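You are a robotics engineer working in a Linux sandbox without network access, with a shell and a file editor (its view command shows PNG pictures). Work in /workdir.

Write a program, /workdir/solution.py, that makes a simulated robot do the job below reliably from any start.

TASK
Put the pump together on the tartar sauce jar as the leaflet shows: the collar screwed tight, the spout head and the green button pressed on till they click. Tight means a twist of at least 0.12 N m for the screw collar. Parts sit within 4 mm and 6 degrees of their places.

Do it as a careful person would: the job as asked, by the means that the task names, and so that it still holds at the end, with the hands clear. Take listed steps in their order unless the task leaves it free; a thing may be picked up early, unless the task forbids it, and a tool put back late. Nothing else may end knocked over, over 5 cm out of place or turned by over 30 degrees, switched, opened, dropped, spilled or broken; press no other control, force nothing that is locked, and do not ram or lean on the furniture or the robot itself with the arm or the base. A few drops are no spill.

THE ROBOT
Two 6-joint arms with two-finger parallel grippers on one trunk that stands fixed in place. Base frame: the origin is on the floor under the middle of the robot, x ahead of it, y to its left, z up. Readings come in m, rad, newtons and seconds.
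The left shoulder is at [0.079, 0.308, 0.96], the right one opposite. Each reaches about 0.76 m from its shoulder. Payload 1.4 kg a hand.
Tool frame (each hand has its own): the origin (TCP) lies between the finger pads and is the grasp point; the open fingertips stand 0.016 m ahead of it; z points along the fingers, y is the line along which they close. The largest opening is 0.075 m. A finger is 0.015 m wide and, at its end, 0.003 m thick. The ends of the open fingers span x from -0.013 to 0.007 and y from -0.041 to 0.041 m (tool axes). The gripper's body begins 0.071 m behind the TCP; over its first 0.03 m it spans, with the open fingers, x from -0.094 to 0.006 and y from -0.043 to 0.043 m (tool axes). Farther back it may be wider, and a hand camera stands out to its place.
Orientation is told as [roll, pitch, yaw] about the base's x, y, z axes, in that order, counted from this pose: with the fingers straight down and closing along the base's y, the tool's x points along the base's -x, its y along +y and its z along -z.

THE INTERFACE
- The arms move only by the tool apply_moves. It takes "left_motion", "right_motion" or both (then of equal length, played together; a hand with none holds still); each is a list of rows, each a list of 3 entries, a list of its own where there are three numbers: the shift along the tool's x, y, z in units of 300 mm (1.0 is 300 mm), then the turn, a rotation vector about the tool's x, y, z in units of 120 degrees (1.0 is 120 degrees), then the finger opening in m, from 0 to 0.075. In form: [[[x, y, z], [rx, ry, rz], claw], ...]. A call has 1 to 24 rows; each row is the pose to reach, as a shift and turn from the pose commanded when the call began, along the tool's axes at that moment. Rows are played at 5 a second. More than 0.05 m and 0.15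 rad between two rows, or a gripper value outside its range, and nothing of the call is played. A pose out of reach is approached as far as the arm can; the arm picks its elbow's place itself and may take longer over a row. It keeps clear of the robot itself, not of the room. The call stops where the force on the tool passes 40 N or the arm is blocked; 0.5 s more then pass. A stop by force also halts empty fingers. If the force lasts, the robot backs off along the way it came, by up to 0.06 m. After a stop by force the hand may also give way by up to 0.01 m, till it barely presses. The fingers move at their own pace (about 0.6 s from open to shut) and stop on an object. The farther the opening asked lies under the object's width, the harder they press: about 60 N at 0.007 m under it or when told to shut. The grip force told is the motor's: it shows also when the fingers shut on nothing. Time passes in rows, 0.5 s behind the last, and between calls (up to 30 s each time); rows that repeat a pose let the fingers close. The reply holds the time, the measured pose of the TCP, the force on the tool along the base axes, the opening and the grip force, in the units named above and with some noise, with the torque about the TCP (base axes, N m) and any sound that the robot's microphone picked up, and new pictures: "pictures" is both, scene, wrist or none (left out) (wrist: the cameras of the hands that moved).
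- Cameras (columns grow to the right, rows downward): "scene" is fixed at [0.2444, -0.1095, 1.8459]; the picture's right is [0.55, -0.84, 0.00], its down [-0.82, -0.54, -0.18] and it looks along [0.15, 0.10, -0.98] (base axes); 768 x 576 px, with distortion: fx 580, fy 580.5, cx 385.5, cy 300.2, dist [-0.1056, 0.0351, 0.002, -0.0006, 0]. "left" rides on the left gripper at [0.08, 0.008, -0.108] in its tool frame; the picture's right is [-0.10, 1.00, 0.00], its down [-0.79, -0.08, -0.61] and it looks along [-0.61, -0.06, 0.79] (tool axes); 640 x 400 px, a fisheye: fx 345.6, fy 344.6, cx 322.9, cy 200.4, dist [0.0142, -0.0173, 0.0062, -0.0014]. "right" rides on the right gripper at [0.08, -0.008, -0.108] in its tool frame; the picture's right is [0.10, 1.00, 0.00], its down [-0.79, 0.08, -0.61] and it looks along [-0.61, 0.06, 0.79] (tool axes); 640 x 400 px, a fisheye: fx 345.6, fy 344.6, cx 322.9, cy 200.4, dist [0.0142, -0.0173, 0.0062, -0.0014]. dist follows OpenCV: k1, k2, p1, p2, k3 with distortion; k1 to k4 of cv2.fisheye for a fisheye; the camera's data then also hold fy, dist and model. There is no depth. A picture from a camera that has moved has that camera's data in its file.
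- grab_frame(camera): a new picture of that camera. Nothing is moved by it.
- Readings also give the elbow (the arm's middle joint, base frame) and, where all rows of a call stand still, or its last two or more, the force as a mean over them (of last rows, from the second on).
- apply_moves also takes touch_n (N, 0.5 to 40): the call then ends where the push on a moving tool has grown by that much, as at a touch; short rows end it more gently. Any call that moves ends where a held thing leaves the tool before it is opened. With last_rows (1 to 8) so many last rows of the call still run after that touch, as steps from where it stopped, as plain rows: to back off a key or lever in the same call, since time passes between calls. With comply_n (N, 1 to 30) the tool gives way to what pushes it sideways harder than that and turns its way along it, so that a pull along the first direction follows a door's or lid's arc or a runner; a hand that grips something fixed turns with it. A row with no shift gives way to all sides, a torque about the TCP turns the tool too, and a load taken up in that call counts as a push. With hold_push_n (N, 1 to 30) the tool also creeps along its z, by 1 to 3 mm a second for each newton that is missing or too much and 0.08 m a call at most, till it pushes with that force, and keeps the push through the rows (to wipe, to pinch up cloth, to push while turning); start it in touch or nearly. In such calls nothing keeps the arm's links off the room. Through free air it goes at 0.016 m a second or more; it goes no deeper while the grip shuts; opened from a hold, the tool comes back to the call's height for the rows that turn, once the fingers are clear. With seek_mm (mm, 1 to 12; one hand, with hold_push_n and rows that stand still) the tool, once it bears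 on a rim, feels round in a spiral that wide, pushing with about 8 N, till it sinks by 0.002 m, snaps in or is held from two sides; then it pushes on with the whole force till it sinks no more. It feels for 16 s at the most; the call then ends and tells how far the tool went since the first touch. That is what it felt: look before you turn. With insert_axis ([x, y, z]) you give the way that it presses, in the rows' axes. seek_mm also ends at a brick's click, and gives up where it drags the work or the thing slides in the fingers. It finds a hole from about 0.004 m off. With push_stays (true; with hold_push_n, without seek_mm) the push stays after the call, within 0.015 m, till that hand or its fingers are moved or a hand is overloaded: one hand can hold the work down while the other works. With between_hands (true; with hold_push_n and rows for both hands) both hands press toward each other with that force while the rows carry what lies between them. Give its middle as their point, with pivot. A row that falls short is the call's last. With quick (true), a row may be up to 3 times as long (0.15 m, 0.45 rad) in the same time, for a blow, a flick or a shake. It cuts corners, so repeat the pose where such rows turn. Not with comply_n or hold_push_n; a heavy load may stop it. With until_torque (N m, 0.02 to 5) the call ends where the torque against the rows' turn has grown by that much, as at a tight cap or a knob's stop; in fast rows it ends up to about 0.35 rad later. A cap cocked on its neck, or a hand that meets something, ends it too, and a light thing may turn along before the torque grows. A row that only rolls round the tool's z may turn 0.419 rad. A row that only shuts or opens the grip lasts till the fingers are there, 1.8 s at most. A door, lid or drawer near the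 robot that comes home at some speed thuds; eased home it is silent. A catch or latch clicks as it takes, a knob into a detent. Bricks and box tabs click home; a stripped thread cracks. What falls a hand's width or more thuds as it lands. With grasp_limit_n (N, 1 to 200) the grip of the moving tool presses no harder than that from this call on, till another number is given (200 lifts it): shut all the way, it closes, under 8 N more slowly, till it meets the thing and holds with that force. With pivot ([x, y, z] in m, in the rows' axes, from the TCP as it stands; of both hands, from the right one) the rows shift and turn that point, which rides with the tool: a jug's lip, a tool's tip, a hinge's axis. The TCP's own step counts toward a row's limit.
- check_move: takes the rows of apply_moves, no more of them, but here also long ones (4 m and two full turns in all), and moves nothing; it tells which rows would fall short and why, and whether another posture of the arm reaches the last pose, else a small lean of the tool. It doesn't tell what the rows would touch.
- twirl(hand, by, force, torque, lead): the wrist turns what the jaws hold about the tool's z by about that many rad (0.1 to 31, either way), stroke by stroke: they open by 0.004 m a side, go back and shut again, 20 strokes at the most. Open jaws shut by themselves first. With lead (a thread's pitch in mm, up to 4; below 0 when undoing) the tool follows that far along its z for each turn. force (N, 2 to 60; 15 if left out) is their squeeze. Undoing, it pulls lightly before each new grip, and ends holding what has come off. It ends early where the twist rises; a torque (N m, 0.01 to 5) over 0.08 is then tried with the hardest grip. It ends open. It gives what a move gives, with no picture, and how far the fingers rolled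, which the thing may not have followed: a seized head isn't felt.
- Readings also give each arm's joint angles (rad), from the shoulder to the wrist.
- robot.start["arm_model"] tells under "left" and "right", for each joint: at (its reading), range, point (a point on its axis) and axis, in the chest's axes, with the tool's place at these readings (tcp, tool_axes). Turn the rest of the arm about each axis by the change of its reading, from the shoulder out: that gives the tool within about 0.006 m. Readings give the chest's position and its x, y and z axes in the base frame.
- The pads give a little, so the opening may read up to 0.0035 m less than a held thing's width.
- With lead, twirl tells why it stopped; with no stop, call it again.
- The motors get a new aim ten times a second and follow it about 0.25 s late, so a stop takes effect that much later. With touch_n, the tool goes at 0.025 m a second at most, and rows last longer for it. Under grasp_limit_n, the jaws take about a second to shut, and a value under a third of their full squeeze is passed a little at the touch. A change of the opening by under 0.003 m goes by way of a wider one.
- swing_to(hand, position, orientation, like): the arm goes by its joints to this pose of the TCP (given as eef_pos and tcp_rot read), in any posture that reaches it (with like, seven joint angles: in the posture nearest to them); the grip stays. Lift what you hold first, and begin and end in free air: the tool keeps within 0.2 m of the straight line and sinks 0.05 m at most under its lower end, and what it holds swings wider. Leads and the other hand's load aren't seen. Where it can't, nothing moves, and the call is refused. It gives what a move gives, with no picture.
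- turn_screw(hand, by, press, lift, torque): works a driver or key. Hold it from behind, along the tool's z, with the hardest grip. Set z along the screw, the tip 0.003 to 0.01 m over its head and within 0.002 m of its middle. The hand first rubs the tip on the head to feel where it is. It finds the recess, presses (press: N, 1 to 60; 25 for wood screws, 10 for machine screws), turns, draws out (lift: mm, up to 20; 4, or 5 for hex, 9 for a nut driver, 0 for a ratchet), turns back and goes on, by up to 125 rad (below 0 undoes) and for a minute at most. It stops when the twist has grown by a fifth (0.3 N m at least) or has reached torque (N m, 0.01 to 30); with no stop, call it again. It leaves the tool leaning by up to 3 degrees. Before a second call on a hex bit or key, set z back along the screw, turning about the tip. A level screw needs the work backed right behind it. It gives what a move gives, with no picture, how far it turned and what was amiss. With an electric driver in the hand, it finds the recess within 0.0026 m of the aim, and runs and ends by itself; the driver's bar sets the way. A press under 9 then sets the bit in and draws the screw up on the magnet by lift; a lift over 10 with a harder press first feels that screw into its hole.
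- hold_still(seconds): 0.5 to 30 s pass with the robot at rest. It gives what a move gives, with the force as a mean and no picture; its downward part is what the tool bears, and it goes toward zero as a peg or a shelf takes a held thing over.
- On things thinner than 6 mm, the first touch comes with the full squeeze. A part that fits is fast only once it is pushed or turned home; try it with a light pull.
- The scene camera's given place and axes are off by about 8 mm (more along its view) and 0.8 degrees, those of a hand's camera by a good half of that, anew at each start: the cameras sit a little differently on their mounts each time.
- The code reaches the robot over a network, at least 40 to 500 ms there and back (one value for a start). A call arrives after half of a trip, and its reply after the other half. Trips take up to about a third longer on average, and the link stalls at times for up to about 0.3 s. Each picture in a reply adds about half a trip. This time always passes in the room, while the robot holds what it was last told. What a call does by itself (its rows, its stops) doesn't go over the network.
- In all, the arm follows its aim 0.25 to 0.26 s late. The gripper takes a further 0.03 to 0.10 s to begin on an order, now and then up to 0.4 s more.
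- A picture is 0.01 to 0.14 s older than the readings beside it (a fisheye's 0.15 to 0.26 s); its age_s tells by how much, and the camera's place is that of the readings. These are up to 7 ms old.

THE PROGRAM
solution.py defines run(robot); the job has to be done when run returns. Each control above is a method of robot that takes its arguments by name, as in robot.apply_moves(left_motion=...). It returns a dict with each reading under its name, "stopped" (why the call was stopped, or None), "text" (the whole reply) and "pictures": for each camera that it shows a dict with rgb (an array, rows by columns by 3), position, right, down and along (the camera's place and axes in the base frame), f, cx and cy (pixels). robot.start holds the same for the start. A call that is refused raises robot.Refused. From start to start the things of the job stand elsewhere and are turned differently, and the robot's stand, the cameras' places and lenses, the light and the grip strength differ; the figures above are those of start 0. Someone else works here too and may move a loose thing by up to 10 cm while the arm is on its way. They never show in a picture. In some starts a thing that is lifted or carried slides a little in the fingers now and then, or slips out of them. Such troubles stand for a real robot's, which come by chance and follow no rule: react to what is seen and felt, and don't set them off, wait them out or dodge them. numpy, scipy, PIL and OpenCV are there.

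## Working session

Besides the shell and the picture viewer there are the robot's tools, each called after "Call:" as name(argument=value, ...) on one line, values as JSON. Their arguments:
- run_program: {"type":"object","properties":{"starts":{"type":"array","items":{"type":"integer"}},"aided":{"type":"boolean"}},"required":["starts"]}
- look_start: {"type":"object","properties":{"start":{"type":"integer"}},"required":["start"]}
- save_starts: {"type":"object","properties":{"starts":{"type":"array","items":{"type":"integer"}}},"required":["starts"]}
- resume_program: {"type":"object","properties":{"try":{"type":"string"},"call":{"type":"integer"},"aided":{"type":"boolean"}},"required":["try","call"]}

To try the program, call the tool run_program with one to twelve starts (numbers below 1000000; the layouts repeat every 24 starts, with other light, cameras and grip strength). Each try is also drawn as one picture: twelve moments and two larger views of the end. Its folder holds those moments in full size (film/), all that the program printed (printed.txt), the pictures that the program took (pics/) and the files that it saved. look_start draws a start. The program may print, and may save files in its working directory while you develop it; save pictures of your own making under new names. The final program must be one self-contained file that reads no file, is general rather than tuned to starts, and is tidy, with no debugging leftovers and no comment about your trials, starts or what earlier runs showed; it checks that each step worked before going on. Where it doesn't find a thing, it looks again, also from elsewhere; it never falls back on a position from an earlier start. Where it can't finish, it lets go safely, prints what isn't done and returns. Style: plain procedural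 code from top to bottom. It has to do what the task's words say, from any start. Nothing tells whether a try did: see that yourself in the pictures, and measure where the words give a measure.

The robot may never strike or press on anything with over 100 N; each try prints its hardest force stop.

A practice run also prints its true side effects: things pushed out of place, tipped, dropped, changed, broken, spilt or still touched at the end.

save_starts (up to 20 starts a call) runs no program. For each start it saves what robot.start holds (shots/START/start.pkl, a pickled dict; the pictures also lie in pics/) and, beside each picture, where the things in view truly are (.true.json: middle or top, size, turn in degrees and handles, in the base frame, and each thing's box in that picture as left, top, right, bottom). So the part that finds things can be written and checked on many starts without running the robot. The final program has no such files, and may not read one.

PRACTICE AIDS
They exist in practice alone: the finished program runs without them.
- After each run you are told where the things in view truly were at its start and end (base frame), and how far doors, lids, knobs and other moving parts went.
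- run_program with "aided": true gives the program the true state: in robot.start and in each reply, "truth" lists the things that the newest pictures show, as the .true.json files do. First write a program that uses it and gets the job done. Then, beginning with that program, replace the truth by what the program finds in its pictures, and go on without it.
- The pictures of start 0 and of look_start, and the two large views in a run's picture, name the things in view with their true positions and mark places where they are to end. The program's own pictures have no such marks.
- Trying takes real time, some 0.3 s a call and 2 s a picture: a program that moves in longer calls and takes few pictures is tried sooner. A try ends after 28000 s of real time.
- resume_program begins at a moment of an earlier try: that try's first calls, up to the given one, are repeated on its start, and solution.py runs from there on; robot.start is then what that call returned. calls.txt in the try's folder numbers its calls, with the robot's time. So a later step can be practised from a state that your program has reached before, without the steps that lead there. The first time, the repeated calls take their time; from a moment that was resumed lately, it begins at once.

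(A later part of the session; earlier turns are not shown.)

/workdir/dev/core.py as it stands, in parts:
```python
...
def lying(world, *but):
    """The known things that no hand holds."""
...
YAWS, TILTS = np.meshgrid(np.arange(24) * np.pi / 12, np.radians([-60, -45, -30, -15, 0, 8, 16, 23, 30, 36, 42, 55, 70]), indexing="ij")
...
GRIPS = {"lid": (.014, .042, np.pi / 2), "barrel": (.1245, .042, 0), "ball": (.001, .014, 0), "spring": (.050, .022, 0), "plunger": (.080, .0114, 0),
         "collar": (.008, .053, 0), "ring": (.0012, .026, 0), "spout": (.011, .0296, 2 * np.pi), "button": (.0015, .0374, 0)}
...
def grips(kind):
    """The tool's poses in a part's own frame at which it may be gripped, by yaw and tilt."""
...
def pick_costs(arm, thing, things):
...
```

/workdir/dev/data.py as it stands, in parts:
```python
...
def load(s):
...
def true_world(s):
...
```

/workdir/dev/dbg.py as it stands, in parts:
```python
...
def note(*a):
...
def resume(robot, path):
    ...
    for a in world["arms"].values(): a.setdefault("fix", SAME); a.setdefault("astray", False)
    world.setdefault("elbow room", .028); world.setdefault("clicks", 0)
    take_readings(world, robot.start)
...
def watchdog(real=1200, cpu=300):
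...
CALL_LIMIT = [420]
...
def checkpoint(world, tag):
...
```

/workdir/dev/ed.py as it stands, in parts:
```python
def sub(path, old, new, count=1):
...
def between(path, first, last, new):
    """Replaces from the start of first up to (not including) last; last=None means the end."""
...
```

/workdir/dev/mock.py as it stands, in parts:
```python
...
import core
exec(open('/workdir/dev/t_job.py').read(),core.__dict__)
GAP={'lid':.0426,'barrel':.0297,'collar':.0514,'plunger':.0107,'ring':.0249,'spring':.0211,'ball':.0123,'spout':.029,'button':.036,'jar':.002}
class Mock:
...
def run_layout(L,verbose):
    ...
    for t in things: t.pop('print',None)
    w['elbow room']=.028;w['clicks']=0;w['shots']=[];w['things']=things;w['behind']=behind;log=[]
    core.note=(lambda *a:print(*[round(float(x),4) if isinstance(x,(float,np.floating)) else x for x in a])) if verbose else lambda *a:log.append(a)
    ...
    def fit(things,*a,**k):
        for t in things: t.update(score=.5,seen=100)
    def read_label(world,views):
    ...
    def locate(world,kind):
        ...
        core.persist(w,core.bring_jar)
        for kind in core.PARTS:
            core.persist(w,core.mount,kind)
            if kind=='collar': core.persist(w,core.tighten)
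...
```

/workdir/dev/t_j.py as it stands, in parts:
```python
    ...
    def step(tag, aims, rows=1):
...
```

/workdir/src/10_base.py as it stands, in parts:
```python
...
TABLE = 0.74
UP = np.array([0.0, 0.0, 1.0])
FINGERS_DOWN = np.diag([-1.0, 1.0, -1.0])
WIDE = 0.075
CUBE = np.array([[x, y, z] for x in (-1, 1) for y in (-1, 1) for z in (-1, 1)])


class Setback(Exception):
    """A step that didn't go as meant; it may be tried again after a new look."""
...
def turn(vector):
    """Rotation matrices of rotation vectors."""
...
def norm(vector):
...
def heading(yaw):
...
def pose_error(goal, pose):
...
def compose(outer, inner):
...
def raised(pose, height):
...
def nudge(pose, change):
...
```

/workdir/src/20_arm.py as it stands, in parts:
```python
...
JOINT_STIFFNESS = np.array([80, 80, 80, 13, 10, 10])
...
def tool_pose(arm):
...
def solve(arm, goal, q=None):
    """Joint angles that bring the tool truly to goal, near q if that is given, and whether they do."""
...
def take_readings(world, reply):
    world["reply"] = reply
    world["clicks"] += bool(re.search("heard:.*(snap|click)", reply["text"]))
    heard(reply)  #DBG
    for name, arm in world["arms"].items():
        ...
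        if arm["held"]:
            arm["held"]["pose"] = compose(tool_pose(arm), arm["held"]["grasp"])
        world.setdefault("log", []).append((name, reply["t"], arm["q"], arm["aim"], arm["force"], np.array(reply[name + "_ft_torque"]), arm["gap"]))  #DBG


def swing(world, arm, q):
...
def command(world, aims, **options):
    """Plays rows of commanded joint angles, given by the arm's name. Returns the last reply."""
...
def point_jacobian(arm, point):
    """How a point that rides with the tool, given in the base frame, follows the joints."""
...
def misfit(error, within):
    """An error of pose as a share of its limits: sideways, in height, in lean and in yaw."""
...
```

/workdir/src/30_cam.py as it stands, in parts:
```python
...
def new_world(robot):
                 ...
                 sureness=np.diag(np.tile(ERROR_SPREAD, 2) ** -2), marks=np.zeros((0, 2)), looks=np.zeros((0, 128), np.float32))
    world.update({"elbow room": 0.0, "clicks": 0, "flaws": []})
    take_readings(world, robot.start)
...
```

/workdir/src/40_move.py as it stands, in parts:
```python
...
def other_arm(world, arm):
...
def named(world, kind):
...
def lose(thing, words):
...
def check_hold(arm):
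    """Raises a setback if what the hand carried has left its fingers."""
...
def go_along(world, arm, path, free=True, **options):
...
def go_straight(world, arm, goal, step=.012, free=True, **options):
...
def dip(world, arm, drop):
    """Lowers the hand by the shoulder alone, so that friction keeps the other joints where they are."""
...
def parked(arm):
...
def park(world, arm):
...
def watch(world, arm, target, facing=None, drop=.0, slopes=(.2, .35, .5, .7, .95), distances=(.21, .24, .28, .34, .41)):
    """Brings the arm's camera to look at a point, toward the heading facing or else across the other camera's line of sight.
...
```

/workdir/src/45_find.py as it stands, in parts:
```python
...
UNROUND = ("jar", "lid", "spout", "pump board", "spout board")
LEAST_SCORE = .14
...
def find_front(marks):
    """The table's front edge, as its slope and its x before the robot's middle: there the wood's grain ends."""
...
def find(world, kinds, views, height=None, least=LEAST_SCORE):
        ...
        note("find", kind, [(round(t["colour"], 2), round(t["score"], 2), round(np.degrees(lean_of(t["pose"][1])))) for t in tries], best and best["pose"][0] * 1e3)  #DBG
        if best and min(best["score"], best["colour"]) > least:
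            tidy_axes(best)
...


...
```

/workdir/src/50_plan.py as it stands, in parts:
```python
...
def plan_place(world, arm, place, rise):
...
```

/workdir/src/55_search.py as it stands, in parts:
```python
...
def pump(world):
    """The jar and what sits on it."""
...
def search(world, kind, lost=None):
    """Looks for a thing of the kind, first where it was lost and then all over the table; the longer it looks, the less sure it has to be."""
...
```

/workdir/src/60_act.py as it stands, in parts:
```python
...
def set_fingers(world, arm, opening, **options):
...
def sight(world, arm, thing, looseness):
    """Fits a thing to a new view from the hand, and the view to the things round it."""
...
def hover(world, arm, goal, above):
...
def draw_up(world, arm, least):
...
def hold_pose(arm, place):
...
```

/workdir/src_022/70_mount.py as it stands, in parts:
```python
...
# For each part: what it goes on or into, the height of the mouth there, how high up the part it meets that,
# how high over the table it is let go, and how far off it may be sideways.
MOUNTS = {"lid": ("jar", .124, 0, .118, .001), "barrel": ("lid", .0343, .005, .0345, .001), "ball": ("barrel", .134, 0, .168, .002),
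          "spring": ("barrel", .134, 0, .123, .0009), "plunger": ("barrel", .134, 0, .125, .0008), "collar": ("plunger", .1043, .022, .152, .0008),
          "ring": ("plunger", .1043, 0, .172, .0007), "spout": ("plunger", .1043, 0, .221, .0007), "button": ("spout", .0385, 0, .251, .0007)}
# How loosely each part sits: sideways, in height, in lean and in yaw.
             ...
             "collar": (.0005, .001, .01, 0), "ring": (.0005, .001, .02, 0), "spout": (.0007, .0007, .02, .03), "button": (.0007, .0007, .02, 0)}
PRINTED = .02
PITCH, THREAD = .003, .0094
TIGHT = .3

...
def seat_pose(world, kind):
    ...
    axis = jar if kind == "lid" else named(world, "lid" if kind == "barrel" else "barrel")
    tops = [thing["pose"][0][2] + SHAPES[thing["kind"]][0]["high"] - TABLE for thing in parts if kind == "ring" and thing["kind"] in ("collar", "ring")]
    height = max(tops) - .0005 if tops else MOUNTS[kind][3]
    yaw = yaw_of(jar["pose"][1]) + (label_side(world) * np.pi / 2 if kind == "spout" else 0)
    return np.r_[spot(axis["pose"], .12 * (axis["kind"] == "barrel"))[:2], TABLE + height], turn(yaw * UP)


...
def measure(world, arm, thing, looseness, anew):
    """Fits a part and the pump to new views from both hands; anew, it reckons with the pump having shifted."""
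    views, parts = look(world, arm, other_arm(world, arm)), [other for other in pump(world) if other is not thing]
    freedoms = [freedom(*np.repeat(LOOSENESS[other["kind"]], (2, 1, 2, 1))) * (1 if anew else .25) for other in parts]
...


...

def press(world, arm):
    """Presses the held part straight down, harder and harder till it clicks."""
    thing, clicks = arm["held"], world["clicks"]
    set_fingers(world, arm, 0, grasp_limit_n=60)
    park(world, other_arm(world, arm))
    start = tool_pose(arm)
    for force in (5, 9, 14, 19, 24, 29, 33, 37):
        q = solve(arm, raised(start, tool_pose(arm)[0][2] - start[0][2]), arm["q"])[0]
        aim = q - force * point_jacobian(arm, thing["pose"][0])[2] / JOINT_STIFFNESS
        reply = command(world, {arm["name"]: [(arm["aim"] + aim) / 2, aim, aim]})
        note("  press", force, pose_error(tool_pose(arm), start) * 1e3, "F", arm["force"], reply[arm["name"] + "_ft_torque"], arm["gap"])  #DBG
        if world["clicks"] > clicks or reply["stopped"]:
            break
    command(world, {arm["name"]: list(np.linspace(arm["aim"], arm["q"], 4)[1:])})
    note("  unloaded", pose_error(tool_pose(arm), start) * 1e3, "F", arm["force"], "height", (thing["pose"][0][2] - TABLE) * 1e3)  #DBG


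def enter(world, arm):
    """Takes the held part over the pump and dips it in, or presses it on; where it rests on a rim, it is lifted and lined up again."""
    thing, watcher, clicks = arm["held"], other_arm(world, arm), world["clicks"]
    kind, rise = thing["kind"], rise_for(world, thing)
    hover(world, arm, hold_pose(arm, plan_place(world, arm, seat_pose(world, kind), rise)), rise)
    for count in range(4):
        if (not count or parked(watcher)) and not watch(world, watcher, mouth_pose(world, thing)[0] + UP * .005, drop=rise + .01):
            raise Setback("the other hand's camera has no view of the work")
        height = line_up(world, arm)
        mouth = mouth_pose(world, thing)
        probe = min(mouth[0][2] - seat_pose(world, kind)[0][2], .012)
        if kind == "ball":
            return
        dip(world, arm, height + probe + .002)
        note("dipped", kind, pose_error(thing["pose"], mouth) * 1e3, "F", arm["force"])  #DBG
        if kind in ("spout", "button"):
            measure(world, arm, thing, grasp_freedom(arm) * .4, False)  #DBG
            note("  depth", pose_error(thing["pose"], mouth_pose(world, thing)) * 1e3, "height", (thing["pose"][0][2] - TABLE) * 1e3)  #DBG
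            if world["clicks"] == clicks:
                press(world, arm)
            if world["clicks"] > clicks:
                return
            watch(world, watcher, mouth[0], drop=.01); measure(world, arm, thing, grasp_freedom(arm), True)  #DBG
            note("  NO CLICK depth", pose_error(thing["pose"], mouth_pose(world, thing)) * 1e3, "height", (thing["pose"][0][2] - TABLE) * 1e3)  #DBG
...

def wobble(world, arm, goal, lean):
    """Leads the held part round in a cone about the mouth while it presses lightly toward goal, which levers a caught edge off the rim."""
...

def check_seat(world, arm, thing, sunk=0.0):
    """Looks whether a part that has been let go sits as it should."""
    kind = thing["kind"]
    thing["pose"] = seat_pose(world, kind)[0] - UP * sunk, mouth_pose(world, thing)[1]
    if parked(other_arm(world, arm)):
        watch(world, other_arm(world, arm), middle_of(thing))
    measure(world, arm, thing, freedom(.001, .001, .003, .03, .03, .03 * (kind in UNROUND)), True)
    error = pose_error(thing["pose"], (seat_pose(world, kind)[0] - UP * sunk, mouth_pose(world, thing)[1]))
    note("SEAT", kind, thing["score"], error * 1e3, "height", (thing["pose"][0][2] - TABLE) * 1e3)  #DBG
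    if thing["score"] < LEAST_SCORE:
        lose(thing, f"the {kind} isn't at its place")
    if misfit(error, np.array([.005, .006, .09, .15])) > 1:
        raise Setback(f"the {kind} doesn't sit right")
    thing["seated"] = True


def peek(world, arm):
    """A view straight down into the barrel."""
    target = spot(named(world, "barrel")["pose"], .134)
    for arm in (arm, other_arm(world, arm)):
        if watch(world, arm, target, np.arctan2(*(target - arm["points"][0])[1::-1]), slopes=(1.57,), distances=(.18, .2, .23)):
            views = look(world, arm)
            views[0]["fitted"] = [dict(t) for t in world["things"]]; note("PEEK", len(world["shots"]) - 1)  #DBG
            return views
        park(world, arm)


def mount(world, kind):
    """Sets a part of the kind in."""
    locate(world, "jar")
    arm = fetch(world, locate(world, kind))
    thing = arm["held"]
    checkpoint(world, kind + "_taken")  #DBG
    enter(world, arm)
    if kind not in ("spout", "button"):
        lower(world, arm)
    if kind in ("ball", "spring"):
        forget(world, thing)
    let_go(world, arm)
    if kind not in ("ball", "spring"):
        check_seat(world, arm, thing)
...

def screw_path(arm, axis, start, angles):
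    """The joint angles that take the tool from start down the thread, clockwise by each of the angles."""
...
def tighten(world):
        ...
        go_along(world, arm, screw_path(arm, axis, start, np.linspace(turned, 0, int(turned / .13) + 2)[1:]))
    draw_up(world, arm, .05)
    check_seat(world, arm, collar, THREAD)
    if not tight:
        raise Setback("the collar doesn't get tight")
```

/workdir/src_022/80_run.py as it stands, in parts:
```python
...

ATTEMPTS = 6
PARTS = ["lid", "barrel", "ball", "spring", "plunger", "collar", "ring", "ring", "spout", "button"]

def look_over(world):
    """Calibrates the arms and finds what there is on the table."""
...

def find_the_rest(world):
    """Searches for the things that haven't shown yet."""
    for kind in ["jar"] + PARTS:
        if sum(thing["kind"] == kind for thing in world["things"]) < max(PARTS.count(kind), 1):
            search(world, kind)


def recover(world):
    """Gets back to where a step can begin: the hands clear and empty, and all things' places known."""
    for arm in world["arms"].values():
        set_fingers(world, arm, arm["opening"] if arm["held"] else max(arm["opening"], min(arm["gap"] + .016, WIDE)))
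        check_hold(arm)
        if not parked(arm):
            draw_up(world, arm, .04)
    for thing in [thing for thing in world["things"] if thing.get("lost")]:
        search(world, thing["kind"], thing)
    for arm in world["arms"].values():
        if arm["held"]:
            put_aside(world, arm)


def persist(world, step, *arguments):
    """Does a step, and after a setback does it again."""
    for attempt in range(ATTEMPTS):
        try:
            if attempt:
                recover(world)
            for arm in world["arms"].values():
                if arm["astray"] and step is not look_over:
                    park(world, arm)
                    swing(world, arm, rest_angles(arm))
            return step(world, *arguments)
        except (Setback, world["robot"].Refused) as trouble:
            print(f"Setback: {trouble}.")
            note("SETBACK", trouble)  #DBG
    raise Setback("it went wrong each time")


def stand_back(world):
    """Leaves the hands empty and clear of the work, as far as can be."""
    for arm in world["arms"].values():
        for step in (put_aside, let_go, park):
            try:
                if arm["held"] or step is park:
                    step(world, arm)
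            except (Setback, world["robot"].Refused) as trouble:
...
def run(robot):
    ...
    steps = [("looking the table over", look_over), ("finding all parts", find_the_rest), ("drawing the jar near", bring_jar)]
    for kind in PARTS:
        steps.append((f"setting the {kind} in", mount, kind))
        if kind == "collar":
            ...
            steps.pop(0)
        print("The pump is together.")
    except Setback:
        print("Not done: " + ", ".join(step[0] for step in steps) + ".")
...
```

```bash
cd /workdir; for s in $(seq 48 59); do echo -n "$s: "; grep -E "HEARD|CHECKPOINT (ball_taken|setting_the_ball|spring_taken)" runs/022_start$s/notes.txt | awk '{printf "%s %s %s; ", $1, $2, ($1=="HEARD"? $4 : "")}'; echo; done; grep -h "find ball\|find spring" runs/022_start*/notes.txt | cut -c1-170 | head -50
```

```text
48: 
49: CHECKPOINT ball_taken ; HEARD 319.1 thud']; CHECKPOINT setting_the_ball_in ; CHECKPOINT spring_taken ; 
50: CHECKPOINT ball_taken ; HEARD 264.0 thud']; CHECKPOINT setting_the_ball_in ; CHECKPOINT spring_taken ; HEARD 835.1 snap']; 
51: HEARD 122.3 thud']; CHECKPOINT ball_taken ; CHECKPOINT setting_the_ball_in ; CHECKPOINT spring_taken ; HEARD 1018.6 snap']; 
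52: CHECKPOINT ball_taken ; HEARD 208.1 thud']; CHECKPOINT setting_the_ball_in ; CHECKPOINT spring_taken ; HEARD 249.7 thud']; 
53: HEARD 129.6 thud']; 
54: CHECKPOINT ball_taken ; CHECKPOINT setting_the_ball_in ; CHECKPOINT spring_taken ; CHECKPOINT spring_taken ; 
55: CHECKPOINT ball_taken ; HEARD 330.3 thud']; CHECKPOINT setting_the_ball_in ; CHECKPOINT spring_taken ; HEARD 856.2 snap']; HEARD 999.6 snap']; 
56: CHECKPOINT ball_taken ; HEARD 440.5 thud']; CHECKPOINT setting_the_ball_in ; CHECKPOINT spring_taken ; HEARD 999.9 snap']; HEARD 1096.2 snap']; 
57: 
58: CHECKPOINT ball_taken ; HEARD 258.2 thud']; CHECKPOINT setting_the_ball_in ; CHECKPOINT spring_taken ; HEARD 899.5 snap']; HEARD 1154.7 snap']; 
59: CHECKPOINT ball_taken ; CHECKPOINT setting_the_ball_in ; CHECKPOINT spring_taken ; 
find spring [(np.float32(0.63), np.float64(0.49), 0)] [666.49 126.95 739.89]
find ball [(np.float32(0.65), np.float32(0.45), 0)] [ 548.16 -186.85  740.03]
find spring [(np.float32(0.58), np.float64(0.45), 0)] [ 344.43 -116.46  739.92]
find ball [(np.float32(0.54), np.float32(0.38), 0)] [ 307.67 -200.23  740.04]
find spring [(np.float32(0.54), np.float64(0.46), 0)] [312.71 272.58 748.01]
find ball [(np.float32(0.52), np.float32(0.36), 0)] [560.83 141.27 739.97]
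find spring [(np.float32(0.54), np.float64(0.51), 0)] [549.61 325.32 747.98]
find ball [(np.float32(0.66), np.float32(0.46), 0)] [424.41 239.87 747.54]
find spring [(np.float32(0.49), np.float64(0.42), 0)] [485.31 439.43 748.34]
find ball [(np.float32(0.49), np.float32(0.34), 0)] [344.63 317.17 740.23]
find spring [(np.float32(0.45), np.float64(0.53), 0)] [621.24 112.31 740.32]
find ball [(np.float32(0.55), np.float32(0.38), 0)] [523.62 420.38 748.14]
find spring [(np.float32(0.39), np.float64(0.48), 0)] [392.04  61.71 748.45]
find ball [(np.float32(0.74), np.float32(0.52), 0)] [598.21  60.38 747.91]
find spring [(np.float32(0.56), np.float64(0.45), 0)] [304.83  37.09 740.13]
find ball [(np.float32(0.55), np.float32(0.39), 0)] [431.67 214.61 739.85]
find spring [(np.float32(0.59), np.float64(0.49), 0)] [ 415.09 -107.5   740.23]
find ball [(np.float32(0.63), np.float32(0.44), 0)] [427.04 190.92 748.11]
find spring [(np.float32(0.21), np.float64(0.26), 16), (np.float32(0.17), np.float64(0.19), 97), (np.float32(0.17), np.float64(0.22), 86), (np.float32(0.15), np.float64(0
find ball [(np.float32(0.26), np.float32(0.18), 0), (np.float32(0.19), np.float32(0.13), 0), (np.float32(0.19), np.float32(0.13), 0)] [427.46 203.6  747.87]
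find spring [(np.float32(0.61), np.float64(0.44), 0)] [366.01 -13.81 740.02]
find ball [(np.float32(0.6), np.float32(0.42), 0)] [331.31  98.96 739.9 ]
find spring [(np.float32(0.47), np.float64(0.47), 0)] [402.8  379.6  747.95]
find ball [(np.float32(0.48), np.float32(0.34), 0)] [393.98  16.78 739.77]
```

```bash
cd /workdir; cat > /tmp/e2.py <<'EOF'
import sys; sys.path.insert(0,'/workdir/dev')
from ed import *
sub('45_find.py','if best and min(best["score"], best["colour"]) > least:','if best and min(best["score"], best["colour"] / .55) > least:')
sub('20_arm.py','''    world["clicks"] += bool(re.search("heard:.*(snap|click)", reply["text"]))
''','')
sub('20_arm.py','''            arm["held"]["pose"] = compose(tool_pose(arm), arm["held"]["grasp"])
''','''            arm["held"]["pose"] = compose(tool_pose(arm), arm["held"]["grasp"])
            if arm["held"]["kind"] in SNAP_ON and re.search("heard:.*(snap|click)", reply["text"]):
                arm["held"]["seated"] = True
''')
sub('10_base.py','''WIDE = 0.075
''','''WIDE = 0.075
PARTS = ["lid", "barrel", "ball", "spring", "plunger", "collar", "ring", "ring", "spout", "button"]
DROP_IN, SNAP_ON = ("ball", "spring"), ("spout", "button")
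''')
sub('30_cam.py','''    world.update({"elbow room": 0.0, "clicks": 0, "flaws": []})''','''    world.update({"elbow room": 0.0, "flaws": []})''')
M='70_mount.py'
sub(M,'''# how high over the table it is let go, and how far off it may be sideways.''','''# how high over the jar's foot it is let go, and how far off it may be sideways.''')
sub(M,'"spout": ("plunger", .1043, 0, .221, .0007), "button": ("spout", .0385, 0, .251, .0007)}','"spout": ("plunger", .1043, 0, .215, .0007), "button": ("spout", .0385, 0, .2455, .0007)}')
sub(M,'''    tops = [thing["pose"][0][2] + SHAPES[thing["kind"]][0]["high"] - TABLE for thing in parts if kind == "ring" and thing["kind"] in ("collar", "ring")]
    height = max(tops) - .0005 if tops else MOUNTS[kind][3]
''','''    tops = [thing["pose"][0][2] + SHAPES[thing["kind"]][0]["high"] for thing in parts if kind == "ring" and thing["kind"] in ("collar", "ring")]
    height = max(tops) - .0005 if tops else jar["pose"][0][2] + MOUNTS[kind][3]
''')
sub(M,'''[:2], TABLE + height], turn(yaw * UP)''','''[:2], height], turn(yaw * UP)''')
sub(M,'''[other for other in pump(world) if other is not thing]''','''[other for other in pump(world) if other is not thing and other["kind"] not in DROP_IN]''')
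between(M,'def press(world, arm):','def wobble(','''def press(world, arm):
    """Presses the held part straight down, harder and harder till it clicks."""
    thing = arm["held"]
    set_fingers(world, arm, 0, grasp_limit_n=60)
    park(world, other_arm(world, arm))
    start = tool_pose(arm)
    for force in (5, 9, 14, 19, 24, 29, 33, 37):
        q = solve(arm, raised(start, tool_pose(arm)[0][2] - start[0][2]), arm["q"])[0]
        aim = q - force * point_jacobian(arm, thing["pose"][0])[2] / JOINT_STIFFNESS
        reply = command(world, {arm["name"]: [(arm["aim"] + aim) / 2, aim, aim]})
        note("  press", force, pose_error(tool_pose(arm), start) * 1e3, "F", arm["force"], reply[arm["name"] + "_ft_torque"], arm["gap"])  #DBG
        if thing.get("seated") or reply["stopped"]:
            break
    command(world, {arm["name"]: list(np.linspace(arm["aim"], arm["q"], 4)[1:])})
    note("  unloaded", pose_error(tool_pose(arm), start) * 1e3, "F", arm["force"], "height", (thing["pose"][0][2] - TABLE) * 1e3)  #DBG


def rub(world, arm, goal):
    """Leads the held part round in a small spiral while it presses lightly toward goal, so that it finds the mouth."""
    angles, radii = np.arange(20) * np.pi / 4, np.r_[np.linspace(.001, .003, 18), .001, 0]
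    shifts = np.c_[heading(angles), np.outer(7 * np.sin(angles / 2), UP)] * radii[:, None]
    go_along(world, arm, list(solve(arm, hold_pose(arm, nudge(goal, shifts)), arm["q"])[0]), free=False)


def enter(world, arm):
    """Takes the held part over the pump and dips it in, or presses it on; where it stays on a rim, it is lifted and lined up again."""
    thing, watcher = arm["held"], other_arm(world, arm)
    kind, rise = thing["kind"], rise_for(world, thing)
    seat = plan_place(world, arm, seat_pose(world, kind), rise)
    hover(world, arm, hold_pose(arm, seat), hold_pose(arm, raised(seat, rise)))
    for count in range(4):
        if (not count or parked(watcher)) and not watch(world, watcher, mouth_pose(world, thing)[0] + UP * .005, drop=rise + .01):
            raise Setback("the other hand's camera has no view of the work")
        height = line_up(world, arm)
        if kind == "ball":
            return
        mouth = mouth_pose(world, thing)
        probe = min(mouth[0][2] - seat_pose(world, kind)[0][2], .012)
        sunk = mouth[0][2] - (.002 if kind in SNAP_ON else .55 * probe)
        dip(world, arm, height + probe + .002)
        note("dipped", kind, pose_error(thing["pose"], mouth) * 1e3, "F", arm["force"])  #DBG
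        if thing["pose"][0][2] > sunk and not thing.get("seated"):
            rub(world, arm, raised(mouth, -probe))
            note("  RUBBED", kind, pose_error(thing["pose"], mouth) * 1e3, "F", arm["force"])  #DBG
        if thing["pose"][0][2] < sunk and not thing.get("seated"):
            if kind not in SNAP_ON:
                return
            press(world, arm)
        if thing.get("seated"):
            return
        go_straight(world, arm, hold_pose(arm, raised(mouth, .007)), .004, free=False)
    raise Setback(f"the {kind} doesn't go in")


''')
between(M,'def check_seat(','def screw_path(','''def check_seat(world, arm, thing, sunk=0.0):
    """Looks whether a part that has been let go sits as it should; one that is fast already can't be set in anew."""
    kind = thing["kind"]
    thing["pose"] = seat_pose(world, kind)[0] - UP * sunk, mouth_pose(world, thing)[1]
    if parked(other_arm(world, arm)):
        watch(world, other_arm(world, arm), middle_of(thing))
    measure(world, arm, thing, freedom(.001, .001, .003, .03, .03, .03 * (kind in UNROUND)), True)
    error = pose_error(thing["pose"], (seat_pose(world, kind)[0] - UP * sunk, mouth_pose(world, thing)[1]))
    note("SEAT", kind, thing["score"], error * 1e3, "height", (thing["pose"][0][2] - TABLE) * 1e3)  #DBG
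    missing, askew = thing["score"] < LEAST_SCORE, misfit(error, np.array([.0045, .004, .1, .1])) > 1
    if thing.get("seated") and (missing or askew):
        world["flaws"].append(f"the {kind} doesn't seem to sit right")
    elif missing:
        lose(thing, f"the {kind} isn't at its place")
    elif askew:
        raise Setback(f"the {kind} doesn't sit right")
    thing["seated"] = True


def check_drop(world, arm, thing):
    """Looks whether a part that has been let go at the barrel's mouth has dropped in, out of sight."""
    measure(world, arm, thing, freedom(.001, .001, .003, .03, .03, 0), True)
    note("DROP", thing["kind"], thing["score"], thing["seen"])  #DBG
    if thing["score"] > STILL_THERE:
        raise Setback(f"the {thing['kind']} is caught at the barrel's mouth")
    thing.update(seated=True, pose=raised(named(world, "barrel")["pose"], .02))


def mount(world, kind, count):
    """Sets a part of the kind in, so that count of them are."""
    if sum(thing["kind"] == kind for thing in pump(world)) >= count:
        return
    locate(world, "jar")
    arm = next((arm for arm in world["arms"].values() if arm["held"]), None) or fetch(world, locate(world, kind))
    thing = arm["held"]
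    checkpoint(world, kind + "_taken")  #DBG
    enter(world, arm)
    if kind not in SNAP_ON + ("ball",):
        lower(world, arm)
    let_go(world, arm)
    (check_drop if kind in DROP_IN else check_seat)(world, arm, thing)


''')
sub(M,'''PRINTED = .02
''','''PRINTED = .02
STILL_THERE = .35
''')
sub(M,'''    draw_up(world, arm, .05)
    check_seat(world, arm, collar, THREAD)
    if not tight:
        raise Setback("the collar doesn't get tight")
''','''    draw_up(world, arm, .05)
    if not tight:
        raise Setback("the collar doesn't get tight")
    check_seat(world, arm, collar, THREAD)
''')
R='80_run.py'
between(R,'ATTEMPTS = 6','def look_over','''PATIENCE = 8


''')
between(R,'def find_the_rest','def stand_back','''def find_the_rest(world):
    """Searches for the things that haven't shown yet; what still doesn't is searched for again when its turn comes."""
    for kind in dict.fromkeys(["jar"] + PARTS):
        for _ in range(max(PARTS.count(kind), 1) - sum(thing["kind"] == kind for thing in world["things"])):
            with suppress(Setback):
                search(world, kind)


def find_again(world, thing):
    """Finds a lost thing. A part that was lost over the pump may well have dropped into its place."""
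    kind, arm = thing["kind"], min(world["arms"].values(), key=parked)
    if kind != "jar" and norm((thing["pose"][0] - locate(world, "jar")["pose"][0])[:2]) < (.006 if kind in DROP_IN else .015):
        thing["lost"] = False
        with suppress(Setback):
            (check_drop if kind in DROP_IN else check_seat)(world, arm, thing)
    if thing["lost"]:
        search(world, kind, thing)


def recover(world, keep_hold):
    """Gets back to where a step can begin: the hands clear, empty unless they are to keep hold, and all things' places known."""
    for arm in world["arms"].values():
        if arm["held"] and arm["held"].get("seated"):
            let_go(world, arm)
        set_fingers(world, arm, arm["opening"] if arm["held"] else max(arm["opening"], min(arm["gap"] + .016, WIDE)))
        check_hold(arm)
        if not parked(arm):
            draw_up(world, arm, .04)
    for thing in sorted(world["things"], key=lambda thing: thing["kind"] != "jar"):
        if thing.get("lost"):
            find_again(world, thing)
    for arm in world["arms"].values():
        if arm["held"] and not keep_hold:
            put_aside(world, arm)


def persist(world, step, *arguments):
    """Does a step, and after a setback does it again; every other time, a part that is being set in is gripped anew."""
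    world["elbow room"], patience = 0.0, PATIENCE
    for attempt in range(PATIENCE):
        try:
            if attempt:
                recover(world, step is mount and attempt % 2)
            return step(world, *arguments)
        except (Setback, world["robot"].Refused) as trouble:
            print(f"Setback: {trouble}.")
            note("SETBACK", trouble)  #DBG
            patience -= 4 if "can't be found" in str(trouble) else 1
            if patience <= 0:
                raise Setback(str(trouble)) from trouble


''')
sub(R,'''    for kind in PARTS:
        steps.append((f"setting the {kind} in", mount, kind))''','''    for index, kind in enumerate(PARTS):
        steps.append((f"setting the {kind} in", mount, kind, PARTS[:index + 1].count(kind)))''')
sub(R,'''        print("The pump is together.")
''','''        print("The pump is together" + "".join(f", but {flaw}" for flaw in world["flaws"]) + ".")
''')
sub(R,'''        for step in (put_aside, let_go, park):
            try:
                if arm["held"] or step is park:
                    step(world, arm)''','''        for step in (put_aside, let_go, park):
            try:
                if step is park or arm["held"] and not (step is put_aside and arm["held"].get("seated")):
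                    step(world, arm)''')
EOF
python3 /tmp/e2.py && cat > dev/t_job.py <<'EOF'
PATIENCE = 5
CALL_LIMIT[0] = 760
_run = run
def run(robot):
    watchdog(5400, 1500)
    try: _run(robot)
    except TimeoutError as e: print("TIMEOUT", e)
EOF
python3 - <<'EOF'
import re
p='/workdir/dev/dbg.py';s=open(p).read()
s=s.replace('''world.setdefault("elbow room", .028); world.setdefault("clicks", 0)''','''world["elbow room"] = 0.0; world.setdefault("flaws", []); world.setdefault("front", find_front(world["marks"]))''')
open(p,'w').write(s)
p='/workdir/dev/mock.py';s=open(p).read()
s=s.replace("w['elbow room']=.028;w['clicks']=0;","w['elbow room']=0.;w['flaws']=[];w['front']=find_front(w['marks']);")
s=s.replace("""        for kind in core.PARTS:
            core.persist(w,core.mount,kind)""","""        for i,kind in enumerate(core.PARTS):
            core.persist(w,core.mount,kind,core.PARTS[:i+1].count(kind))""")
s=s.replace("for t in things: t.update(score=.5,seen=100)","for t in things: t.update(score=.3,seen=100)")
open(p,'w').write(s)
EOF
dev/build.sh dev/t_job.py; cd dev; cat data.py | head -40; (timeout 550 python3 mock.py 0 1 2 3 4 5 6 7 8 9 10 11 > /tmp/m1.txt 2>&1 &) ; timeout 550 python3 mock.py 12 13 14 15 16 17 18 19 20 21 22 23 > /tmp/m2.txt 2>&1; cat /tmp/m1.txt /tmp/m2.txt
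```

```text
import glob,pickle,os
from core import *
from lay import layout
from sheet import sheet
KIND={'steel sauce jar':'jar','square jar lid':'lid','pump barrel':'barrel','valve ball':'ball','pump spring':'spring','pump plunger':'plunger','portion ring':'ring','screw collar':'collar','spout head':'spout','push button':'button','grey pump board':'pump board','grey spout board':'spout board'}
RUNS={int(d.split('start')[1])%24:d for d in glob.glob('/workdir/runs/006_*')+glob.glob('/workdir/runs/01[23]_*')}
def true_things(T):
    out=[]
    for t in T:
        k=KIND.get(t['name'])
        if not k: continue
        R=turn([0,0,np.radians(t['yaw'])+(np.pi/2 if 'board' in k else 0)]);c=np.array(t['centre'],float);c[2]=t['foot_top_z'][0]
        if k=='spout': c=c+R@[.038,0,0]
        out.append(dict(kind=k,pose=(c,R),tilt=t['tilt'] if k!='ball' else 0,name=t['name'],centre=np.array(t['centre'])))
    return out
def load(s):
    w,views,truth,start=pickle.load(open(RUNS[s]+'/survey.pkl','rb'))
    for a in w['arms'].values(): a.setdefault('fix',SAME)
    for v in views: mask_robot(w,v)
    T={(t['name'],tuple(t['centre'][:2]) if t['name']=='portion ring' else 0):t for t in layout(s)+start['truth']}
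    return w,views,true_things(T.values())
def overlay(v,things,centre,half,size=300,others=()):
    p=project(v,np.array(centre));k=size/(2*half)
    M=np.array([[-k,0,size/2+k*p[0]],[0,-k,size/2+k*p[1]]])
    im=cv2.warpAffine(v['rgb'][...,::-1].copy(),M,(size,size),flags=cv2.INTER_CUBIC)
    for t in things:
        P,_=edges(t,v['pose'][0]);px,ok=in_sight(v,P,placed(thing_solids(list(things)+list(others))+v['solids']))
        for q in px[ok]@M[:,:2].T+M[:,2]: cv2.circle(im,tuple(np.round(q*16).astype(int)),16,(0,0,255),-1,cv2.LINE_AA,4)
    return im

def true_world(s):
    w,views,_=load(s);W=pickle.load(open(RUNS[s]+'/world.pkl','rb'));T=[]
    for t in W['things']:
        if not any(o['kind']==t['kind'] and norm(o['pose'][0]-t['pose'][0])<.01 for o in T): T.append(t)
    w['things']=[];return w,views,T
L 0 OK sim 569 calls 215 pics 75 cpu 45
    goal [([0.36, -0.09], 0.37, 0.5)] drags [] clear [('barrel', 4.5)]
     lid:l1.3 barrel:r0.3 ball:r0.7 spring:l2.0 plunger:r1.1 collar:r1.4 ring:r1.7 ring:r1.3 spout:r1.4 button:r1.3
L 1 OK sim 643 calls 235 pics 77 cpu 70
    goal [([0.42, -0.03], 0.45, 0.49)] drags [('right', 0.7)] clear []
     lid:l1.1 barrel:r0.7 ball:r0.7 spring:r1.1 plunger:r1.2 collar:r1.1 ring:r3.9 ring:r1.3 spout:linf>1.8 spout:r1.5 button:r1.3
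L 2 OK sim 607 calls 231 pics 77 cpu 47
    goal [([0.45, 0.08], 0.45, 0.54)] drags [('left', 0.2)] clear []
     lid:l1.0 barrel:l0.6 ball:l0.8 spring:l1.1 plunger:r2.0 collar:l1.3 ring:l1.8 ring:r2.0 spout:linf>4.1 spout:r3.1 button:l2.6
Setback: there is no way to take the ring to its place.
Setback: there is no way to take the ring to its place.
Setback: there is no way to take the ring to its place.
Setback: there is no way to take the ring to its place.
Setback: there is no way to take the ring to its place.
L 3 FAIL there is no way to take the ring to its place sim 434 calls 176 pics 51 cpu 52
    goal [([0.44, 0.05], 0.45, 0.51)] drags [('left', 0.6)] clear [('ring', 0.2), ('button', 0.3)]
     lid:l1.5 barrel:l0.5 ball:l0.7 spring:l1.0 plunger:r1.7 collar:r1.9 ring:linf ring:linf ring:linf ring:linf ring:linf
L 4 OK sim 531 calls 201 pics 73 cpu 37
    goal [([0.42, 0.13], 0.4, 0.56)] drags [] clear []
     lid:l1.4 barrel:l0.3 ball:l0.7 spring:l0.9 plunger:l2.0 collar:r2.6 ring:r2.3 ring:r2.4 spout:r2.9 button:l0.6
L 5 OK sim 529 calls 203 pics 73 cpu 33
    goal [([0.44, 0.07], 0.45, 0.53)] drags [] clear []
     lid:l1.1 barrel:l0.6 ball:l0.9 spring:l1.6 plunger:r1.9 collar:r3.2 ring:r2.7 ring:r6.0 spout:r2.8 button:r2.1
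L 6 OK sim 656 calls 253 pics 81 cpu 42
    goal [([0.4, -0.09], 0.4, 0.52)] drags [('right', 0.6)] clear [('barrel', 0.0), ('ring', 2.9), ('button', 0.3)]
     lid:l1.5 barrel:r0.3 ball:l1.3 spring:r0.9 plunger:r1.1 collar:r1.0 ring:r1.3 ring:r1.2 spout:r2.0 button:r0.6
Setback: the spout can't be brought to its place as it is held.
Setback: the spout can't be brought to its place as it is held.
Setback: no place to put the spout down.
Setback: the spout can't be brought to its place as it is held.
Setback: no place to put the spout down.
L 7 FAIL no place to put the spout down sim 553 calls 218 pics 64 cpu 41
    goal [([0.41, 0.1], 0.4, 0.53)] drags [('left', 0.6)] clear [('spout', 0.9)]
     lid:l0.9 barrel:l0.4 ball:l1.2 spring:l1.0 plunger:l1.7 collar:r1.8 ring:r2.0 ring:l1.4 spout:l2.6
L 8 OK sim 612 calls 241 pics 79 cpu 52
    goal [([0.41, -0.02], 0.45, 0.48)] drags [('left', 0.8)] clear [('spring', 0.8), ('lid', 0.9)]
     lid:l1.0 barrel:l0.8 ball:l0.8 spring:r1.1 plunger:r1.3 collar:r2.8 ring:r1.4 ring:r2.0 spout:r2.0 button:r2.8
L 9 OK sim 588 calls 231 pics 77 cpu 39
    goal [([0.45, -0.02], 0.48, 0.5)] drags [('right', 1.3)] clear [('collar', 0.8)]
     lid:l1.5 barrel:l0.9 ball:l1.0 spring:l1.3 plunger:r1.6 collar:r1.4 ring:r1.4 ring:l2.3 spout:r1.4 button:r1.0
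L 10 OK sim 560 calls 209 pics 73 cpu 35
    goal [([0.44, 0.1], 0.43, 0.55)] drags [] clear []
     lid:l1.6 barrel:l0.4 ball:l1.4 spring:l0.9 plunger:l1.9 collar:r2.2 ring:l1.5 ring:l1.2 spout:l3.3 button:r1.7
L 12 OK sim 637 calls 240 pics 79 cpu 55
    goal [([0.44, 0.05], 0.45, 0.52)] drags [('left', 0.6)] clear [('ring', 0.2), ('ball', 0.9)]
     lid:l0.9 barrel:l0.6 ball:l1.0 spring:l1.1 plunger:r1.7 collar:r1.7 ring:l1.3 ring:l1.4 spout:r3.0 button:r1.6
Setback: no free way for the left arm.
Setback: no free way for the left arm.
Setback: no free way for the left arm.
Setback: no free way for the left arm.
Setback: no free way for the left arm.
L 13 FAIL no free way for the left arm sim 601 calls 237 pics 74 cpu 114
    goal [([0.42, 0.04], 0.45, 0.5)] drags [('left', 0.5)] clear [('barrel', 0.0), ('ball', 0.7)]
     lid:l1.0 barrel:l0.6 ball:r0.9 spring:l1.1 plunger:r1.7 collar:r1.5 ring:r1.7 ring:r2.4 spout:r1.7 button:l4.1 button:l4.1 button:l4.1 button:l4.1 button:l4.1
     spare [-14, -14, -14, -14, -14]
L 14 OK sim 537 calls 206 pics 73 cpu 45
    goal [([0.46, -0.11], 0.44, 0.57)] drags [] clear []
     lid:l1.7 barrel:r1.1 ball:r2.2 spring:r1.4 plunger:r1.2 collar:r1.1 ring:r1.2 ring:r1.2 spout:r2.5 button:r1.2
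L 15 OK sim 606 calls 227 pics 77 cpu 54
    goal [([0.4, 0.02], 0.44, 0.46)] drags [('left', 0.1)] clear [('ball', 0.7)]
     lid:l1.2 barrel:l0.6 ball:l0.8 spring:l1.0 plunger:r1.4 collar:r1.3 ring:r1.4 ring:r1.5 spout:r3.8 button:r1.5
L 16 OK sim 599 calls 223 pics 77 cpu 45
    goal [([0.44, -0.06], 0.45, 0.52)] drags [('right', 0.1)] clear []
     lid:l1.2 barrel:l1.1 ball:r0.8 spring:r1.1 plunger:r1.2 collar:r1.1 ring:r1.4 ring:l1.8 spout:linf>2.2 spout:r1.9 button:r0.8
L 17 OK sim 654 calls 256 pics 81 cpu 42
    goal [([0.4, 0.02], 0.44, 0.46)] drags [('left', 0.6)] clear [('button', 0.4), ('ball', 0.7), ('spring', 0.8)]
     lid:l1.0 barrel:l1.2 ball:l0.7 spring:r1.1 plunger:r1.4 collar:r1.2 ring:r1.7 ring:r1.4 spout:r2.9 button:l0.7
L 18 OK sim 605 calls 235 pics 77 cpu 49
    goal [([0.4, 0.0], 0.45, 0.46)] drags [('left', 0.1)] clear []
     lid:l0.9 barrel:l0.5 ball:l0.7 spring:l3.2 plunger:r1.3 collar:r1.2 ring:r2.1 ring:l1.9 spout:linf>2.8 spout:r2.4 button:r2.1
Traceback (most recent call last):
  File "/workdir/dev/mock.py", line 78, in run_layout
    core.persist(w,core.mount,kind,core.PARTS[:i+1].count(kind))
    ~~~~~~~~~~~~^^^^^^^^^^^^^^^^^^^^^^^^^^^^^^^^^^^^^^^^^^^^^^^^
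  File "/workdir/dev/core.py", line 2181, in persist
    recover(world, step is mount and attempt % 2)
    ~~~~~~~^^^^^^^^^^^^^^^^^^^^^^^^^^^^^^^^^^^^^^
  File "/workdir/dev/core.py", line 2169, in recover
    find_again(world, thing)
    ~~~~~~~~~~^^^^^^^^^^^^^^
  File "/workdir/dev/core.py", line 2155, in find_again
    search(world, kind, thing)
    ~~~~~~^^^^^^^^^^^^^^^^^^^^
  File "/workdir/dev/core.py", line 1572, in search
    views += views_of(world, np.array([x, y, TABLE + (.17 if kind == "jar" else .05)]))
             ~~~~~~~~^^^^^^^^^^^^^^^^^^^^^^^^^^^^^^^^^^^^^^^^^^^^^^^^^^^^^^^^^^^^^^^^^^
  File "/workdir/dev/core.py", line 1543, in views_of
    if watch(world, arm, target, toward + aside, slopes=(.9, .7, 1.1), distances=(.26, .3, .36)) and (aside < 0 or norm(arm["q"] - before) > .1):
       ~~~~~^^^^^^^^^^^^^^^^^^^^^^^^^^^^^^^^^^^^^^^^^^^^^^^^^^^^^^^^^^^^^^^^^^^^^^^^^^^^^^^^^^^^
  File "/workdir/dev/core.py", line 1139, in watch
    travel(world, arm, solve(arm, (poses[0][k], poses[1][k]))[0])
    ~~~~~~^^^^^^^^^^^^^^^^^^^^^^^^^^^^^^^^^^^^^^^^^^^^^^^^^^^^^^^
  File "/workdir/dev/core.py", line 1047, in travel
    go_along(world, arm, path)
    ~~~~~~~~^^^^^^^^^^^^^^^^^^
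  File "/workdir/dev/core.py", line 980, in go_along
    reply = follow(world, {arm["name"]: path + path[-1:]}, free, **options)
  File "/workdir/dev/core.py", line 296, in follow
    reply = command(world, {name: lead(world["arms"][name], path) for name, path in paths.items()}, **options)
  File "/workdir/dev/core.py", line 260, in command
    reply = world["robot"].apply_moves(**request)
  File "/workdir/dev/mock.py", line 26, in apply_moves
    assert norm(e[:3])<=.05 and norm(e[3:])<=.15 and 0<=op<=WIDE,(e,op)
           ^^^^^^^^^^^^^^^^^^^^^^^^^^^^^^^^^^^^^^^^^^^^^^^^^^^^^
AssertionError: (array([ 0.04,  0.02, -0.03, -0.02, -0.02,  0.02]), 0.075)
Setback: the fingers missed the button.
L 19 CRASH sim 604 calls 230 pics 71 cpu 45
    goal [([0.45, 0.09], 0.44, 0.55)] drags [('left', 0.8)] clear []
     lid:l0.9 barrel:l0.6 ball:r1.9 spring:l1.1 plunger:r2.0 collar:r2.0 ring:l1.6 ring:r2.1 spout:linf>9.5 spout:r6.3>6.6 button:r1.6
Setback: there is no way to take the spout to its place.
Setback: there is no way to take the spout to its place.
Setback: there is no way to take the spout to its place.
Setback: there is no way to take the spout to its place.
Setback: there is no way to take the spout to its place.
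L 20 FAIL there is no way to take the spout to its place sim 489 calls 193 pics 61 cpu 55
    goal [([0.44, 0.05], 0.45, 0.51)] drags [('left', 0.1)] clear []
     lid:l0.9 barrel:l0.6 ball:r1.1 spring:l1.2 plunger:r1.6 collar:l1.6 ring:l2.0 ring:r1.8 spout:linf spout:linf spout:linf spout:linf spout:linf
```

```bash
cd /workdir/dev; sleep 100; tail -n 12 /tmp/m1.txt | tail -4; tail -n 10 /tmp/m2.txt; cat > a1b.py <<'EOF'
from data import *
import core
core.note=lambda *a:None
for L in range(24):
    w,views,T=true_world(L);things,_,behind=pickle.load(open('/workdir/dev/found/%d.pkl'%L,'rb'))
    w['things']=things
    out=[]
    for t in things:
        if t['kind'] not in GRIPS: continue
        d=[norm(t['pose'][0][:2]-a['points'][0][:2]) for a in w['arms'].values()]
        if min(d)>.52:
            c=[pick_costs(a,t,lying(w,t)) for a in w['arms'].values()]
            i,y,k=np.unravel_index(np.argmin(c),np.shape(c));a=list(w['arms'].values())[i]
            g=grips(t['kind']);q=solve(a,compose(t['pose'],(g[0][y,k],g[1][y,k])))[0]
            out.append('%s(%.2f,%.2f) d%.3f c%.1f tilt%d q2 %.2f'%(t['kind'],*t['pose'][0][:2],min(d),np.min(c),round(np.degrees(TILTS[y,k])),q[2]))
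    print(L,' | '.join(out))
EOF
timeout 400 python3 a1b.py
```

```text
     lid:l1.5 barrel:l0.9 ball:l1.0 spring:l1.3 plunger:r1.6 collar:r1.4 ring:r1.4 ring:l2.3 spout:r1.4 button:r1.0
L 10 OK sim 560 calls 209 pics 73 cpu 35
    goal [([0.44, 0.1], 0.43, 0.55)] drags [] clear []
     lid:l1.6 barrel:l0.4 ball:l1.4 spring:l0.9 plunger:l1.9 collar:r2.2 ring:l1.5 ring:l1.2 spout:l3.3 button:r1.7
    goal [([0.45, 0.09], 0.44, 0.55)] drags [('left', 0.8)] clear []
     lid:l0.9 barrel:l0.6 ball:r1.9 spring:l1.1 plunger:r2.0 collar:r2.0 ring:l1.6 ring:r2.1 spout:linf>9.5 spout:r6.3>6.6 button:r1.6
Setback: there is no way to take the spout to its place.
Setback: there is no way to take the spout to its place.
Setback: there is no way to take the spout to its place.
Setback: there is no way to take the spout to its place.
Setback: there is no way to take the spout to its place.
L 20 FAIL there is no way to take the spout to its place sim 489 calls 193 pics 61 cpu 55
    goal [([0.44, 0.05], 0.45, 0.51)] drags [('left', 0.1)] clear []
     lid:l0.9 barrel:l0.6 ball:r1.1 spring:l1.2 plunger:r1.6 collar:l1.6 ring:l2.0 ring:r1.8 spout:linf spout:linf spout:linf spout:linf spout:linf
0 ring(0.61,-0.13) d0.577 c0.7 tilt30 q2 0.88 | button(0.66,-0.26) d0.605 c1.8 tilt42 q2 0.73 | spring(0.67,0.13) d0.634 c1.7 tilt42 q2 0.89
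1 
2 ball(0.56,0.14) d0.526 c1.4 tilt36 q2 1.26
3 lid(0.64,0.20) d0.586 c1.3 tilt30 q2 0.87 | ring(0.70,-0.16) d0.651 cinf tilt-60 q2 0.12 | plunger(0.61,-0.12) d0.584 c1.5 tilt36 q2 1.04
4 lid(0.61,0.35) d0.556 c1.2 tilt23 q2 0.86 | plunger(0.57,-0.05) d0.566 c1.3 tilt30 q2 0.98 | collar(0.59,-0.23) d0.533 c1.8 tilt30 q2 0.83
5 ring(0.63,-0.04) d0.625 cinf tilt-60 q2 0.12 | spring(0.62,0.11) d0.594 c1.5 tilt36 q2 0.99 | plunger(0.57,-0.08) d0.559 c1.3 tilt30 q2 0.97 | collar(0.64,-0.11) d0.609 c4.4 tilt55 q2 1.05
6 ball(0.60,0.06) d0.591 c1.2 tilt30 q2 0.85
7 plunger(0.54,-0.05) d0.543 c1.1 tilt23 q2 0.93
8 ring(0.66,-0.32) d0.599 c0.9 tilt36 q2 0.95 | plunger(0.58,-0.19) d0.533 c1.1 tilt23 q2 0.99 | collar(0.65,-0.19) d0.600 cinf tilt-60 q2 0.11
9 lid(0.64,0.28) d0.579 c1.3 tilt30 q2 0.98 | button(0.56,-0.12) d0.532 c0.6 tilt23 q2 1.03 | spout(0.60,-0.36) d0.540 c1.3 tilt23 q2 0.82 | plunger(0.63,-0.15) d0.588 c1.5 tilt36 q2 0.97
10 lid(0.60,0.22) d0.543 c1.4 tilt30 q2 1.11
11 ring(0.61,-0.22) d0.555 c0.5 tilt23 q2 0.94 | plunger(0.57,-0.11) d0.550 c1.3 tilt30 q2 1.01 | collar(0.61,-0.29) d0.552 c2.0 tilt36 q2 0.82
12 
13 ring(0.68,-0.19) d0.633 c1.3 tilt42 q2 0.86 | plunger(0.57,-0.16) d0.529 c1.1 tilt23 q2 0.94
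14 ball(0.61,-0.12) d0.581 c1.1 tilt30 q2 0.93
15 lid(0.61,0.27) d0.550 c1.1 tilt23 q2 0.96 | ring(0.55,-0.08) d0.539 c0.6 tilt16 q2 0.84 | button(0.68,-0.29) d0.624 c1.3 tilt36 q2 0.85 | plunger(0.58,-0.16) d0.539 c1.1 tilt23 q2 0.92
16 ring(0.56,0.04) d0.568 c0.7 tilt30 q2 0.92
17 barrel(0.65,0.20) d0.597 c0.9 tilt42 q2 1.09 | plunger(0.56,-0.15) d0.526 c1.1 tilt23 q2 0.96
18 ring(0.65,-0.12) d0.615 c1.2 tilt42 q2 1.01
19 button(0.64,-0.12) d0.603 cinf tilt-60 q2 0.12 | spout(0.68,-0.23) d0.626 c2.9 tilt42 q2 0.81 | plunger(0.58,-0.10) d0.560 c1.3 tilt30 q2 1.04
20 ring(0.59,0.04) d0.595 c1.2 tilt36 q2 0.78 | ring(0.57,-0.03) d0.572 c2.8 tilt36 q2 0.93
21 collar(0.59,-0.33) d0.531 c1.3 tilt30 q2 1.00
22 ring(0.60,-0.01) d0.610 c4.0 tilt42 q2 0.73 | barrel(0.58,0.05) d0.578 c0.7 tilt36 q2 1.05
23 ring(0.63,-0.36) d0.570 c2.2 tilt55 q2 0.79
```

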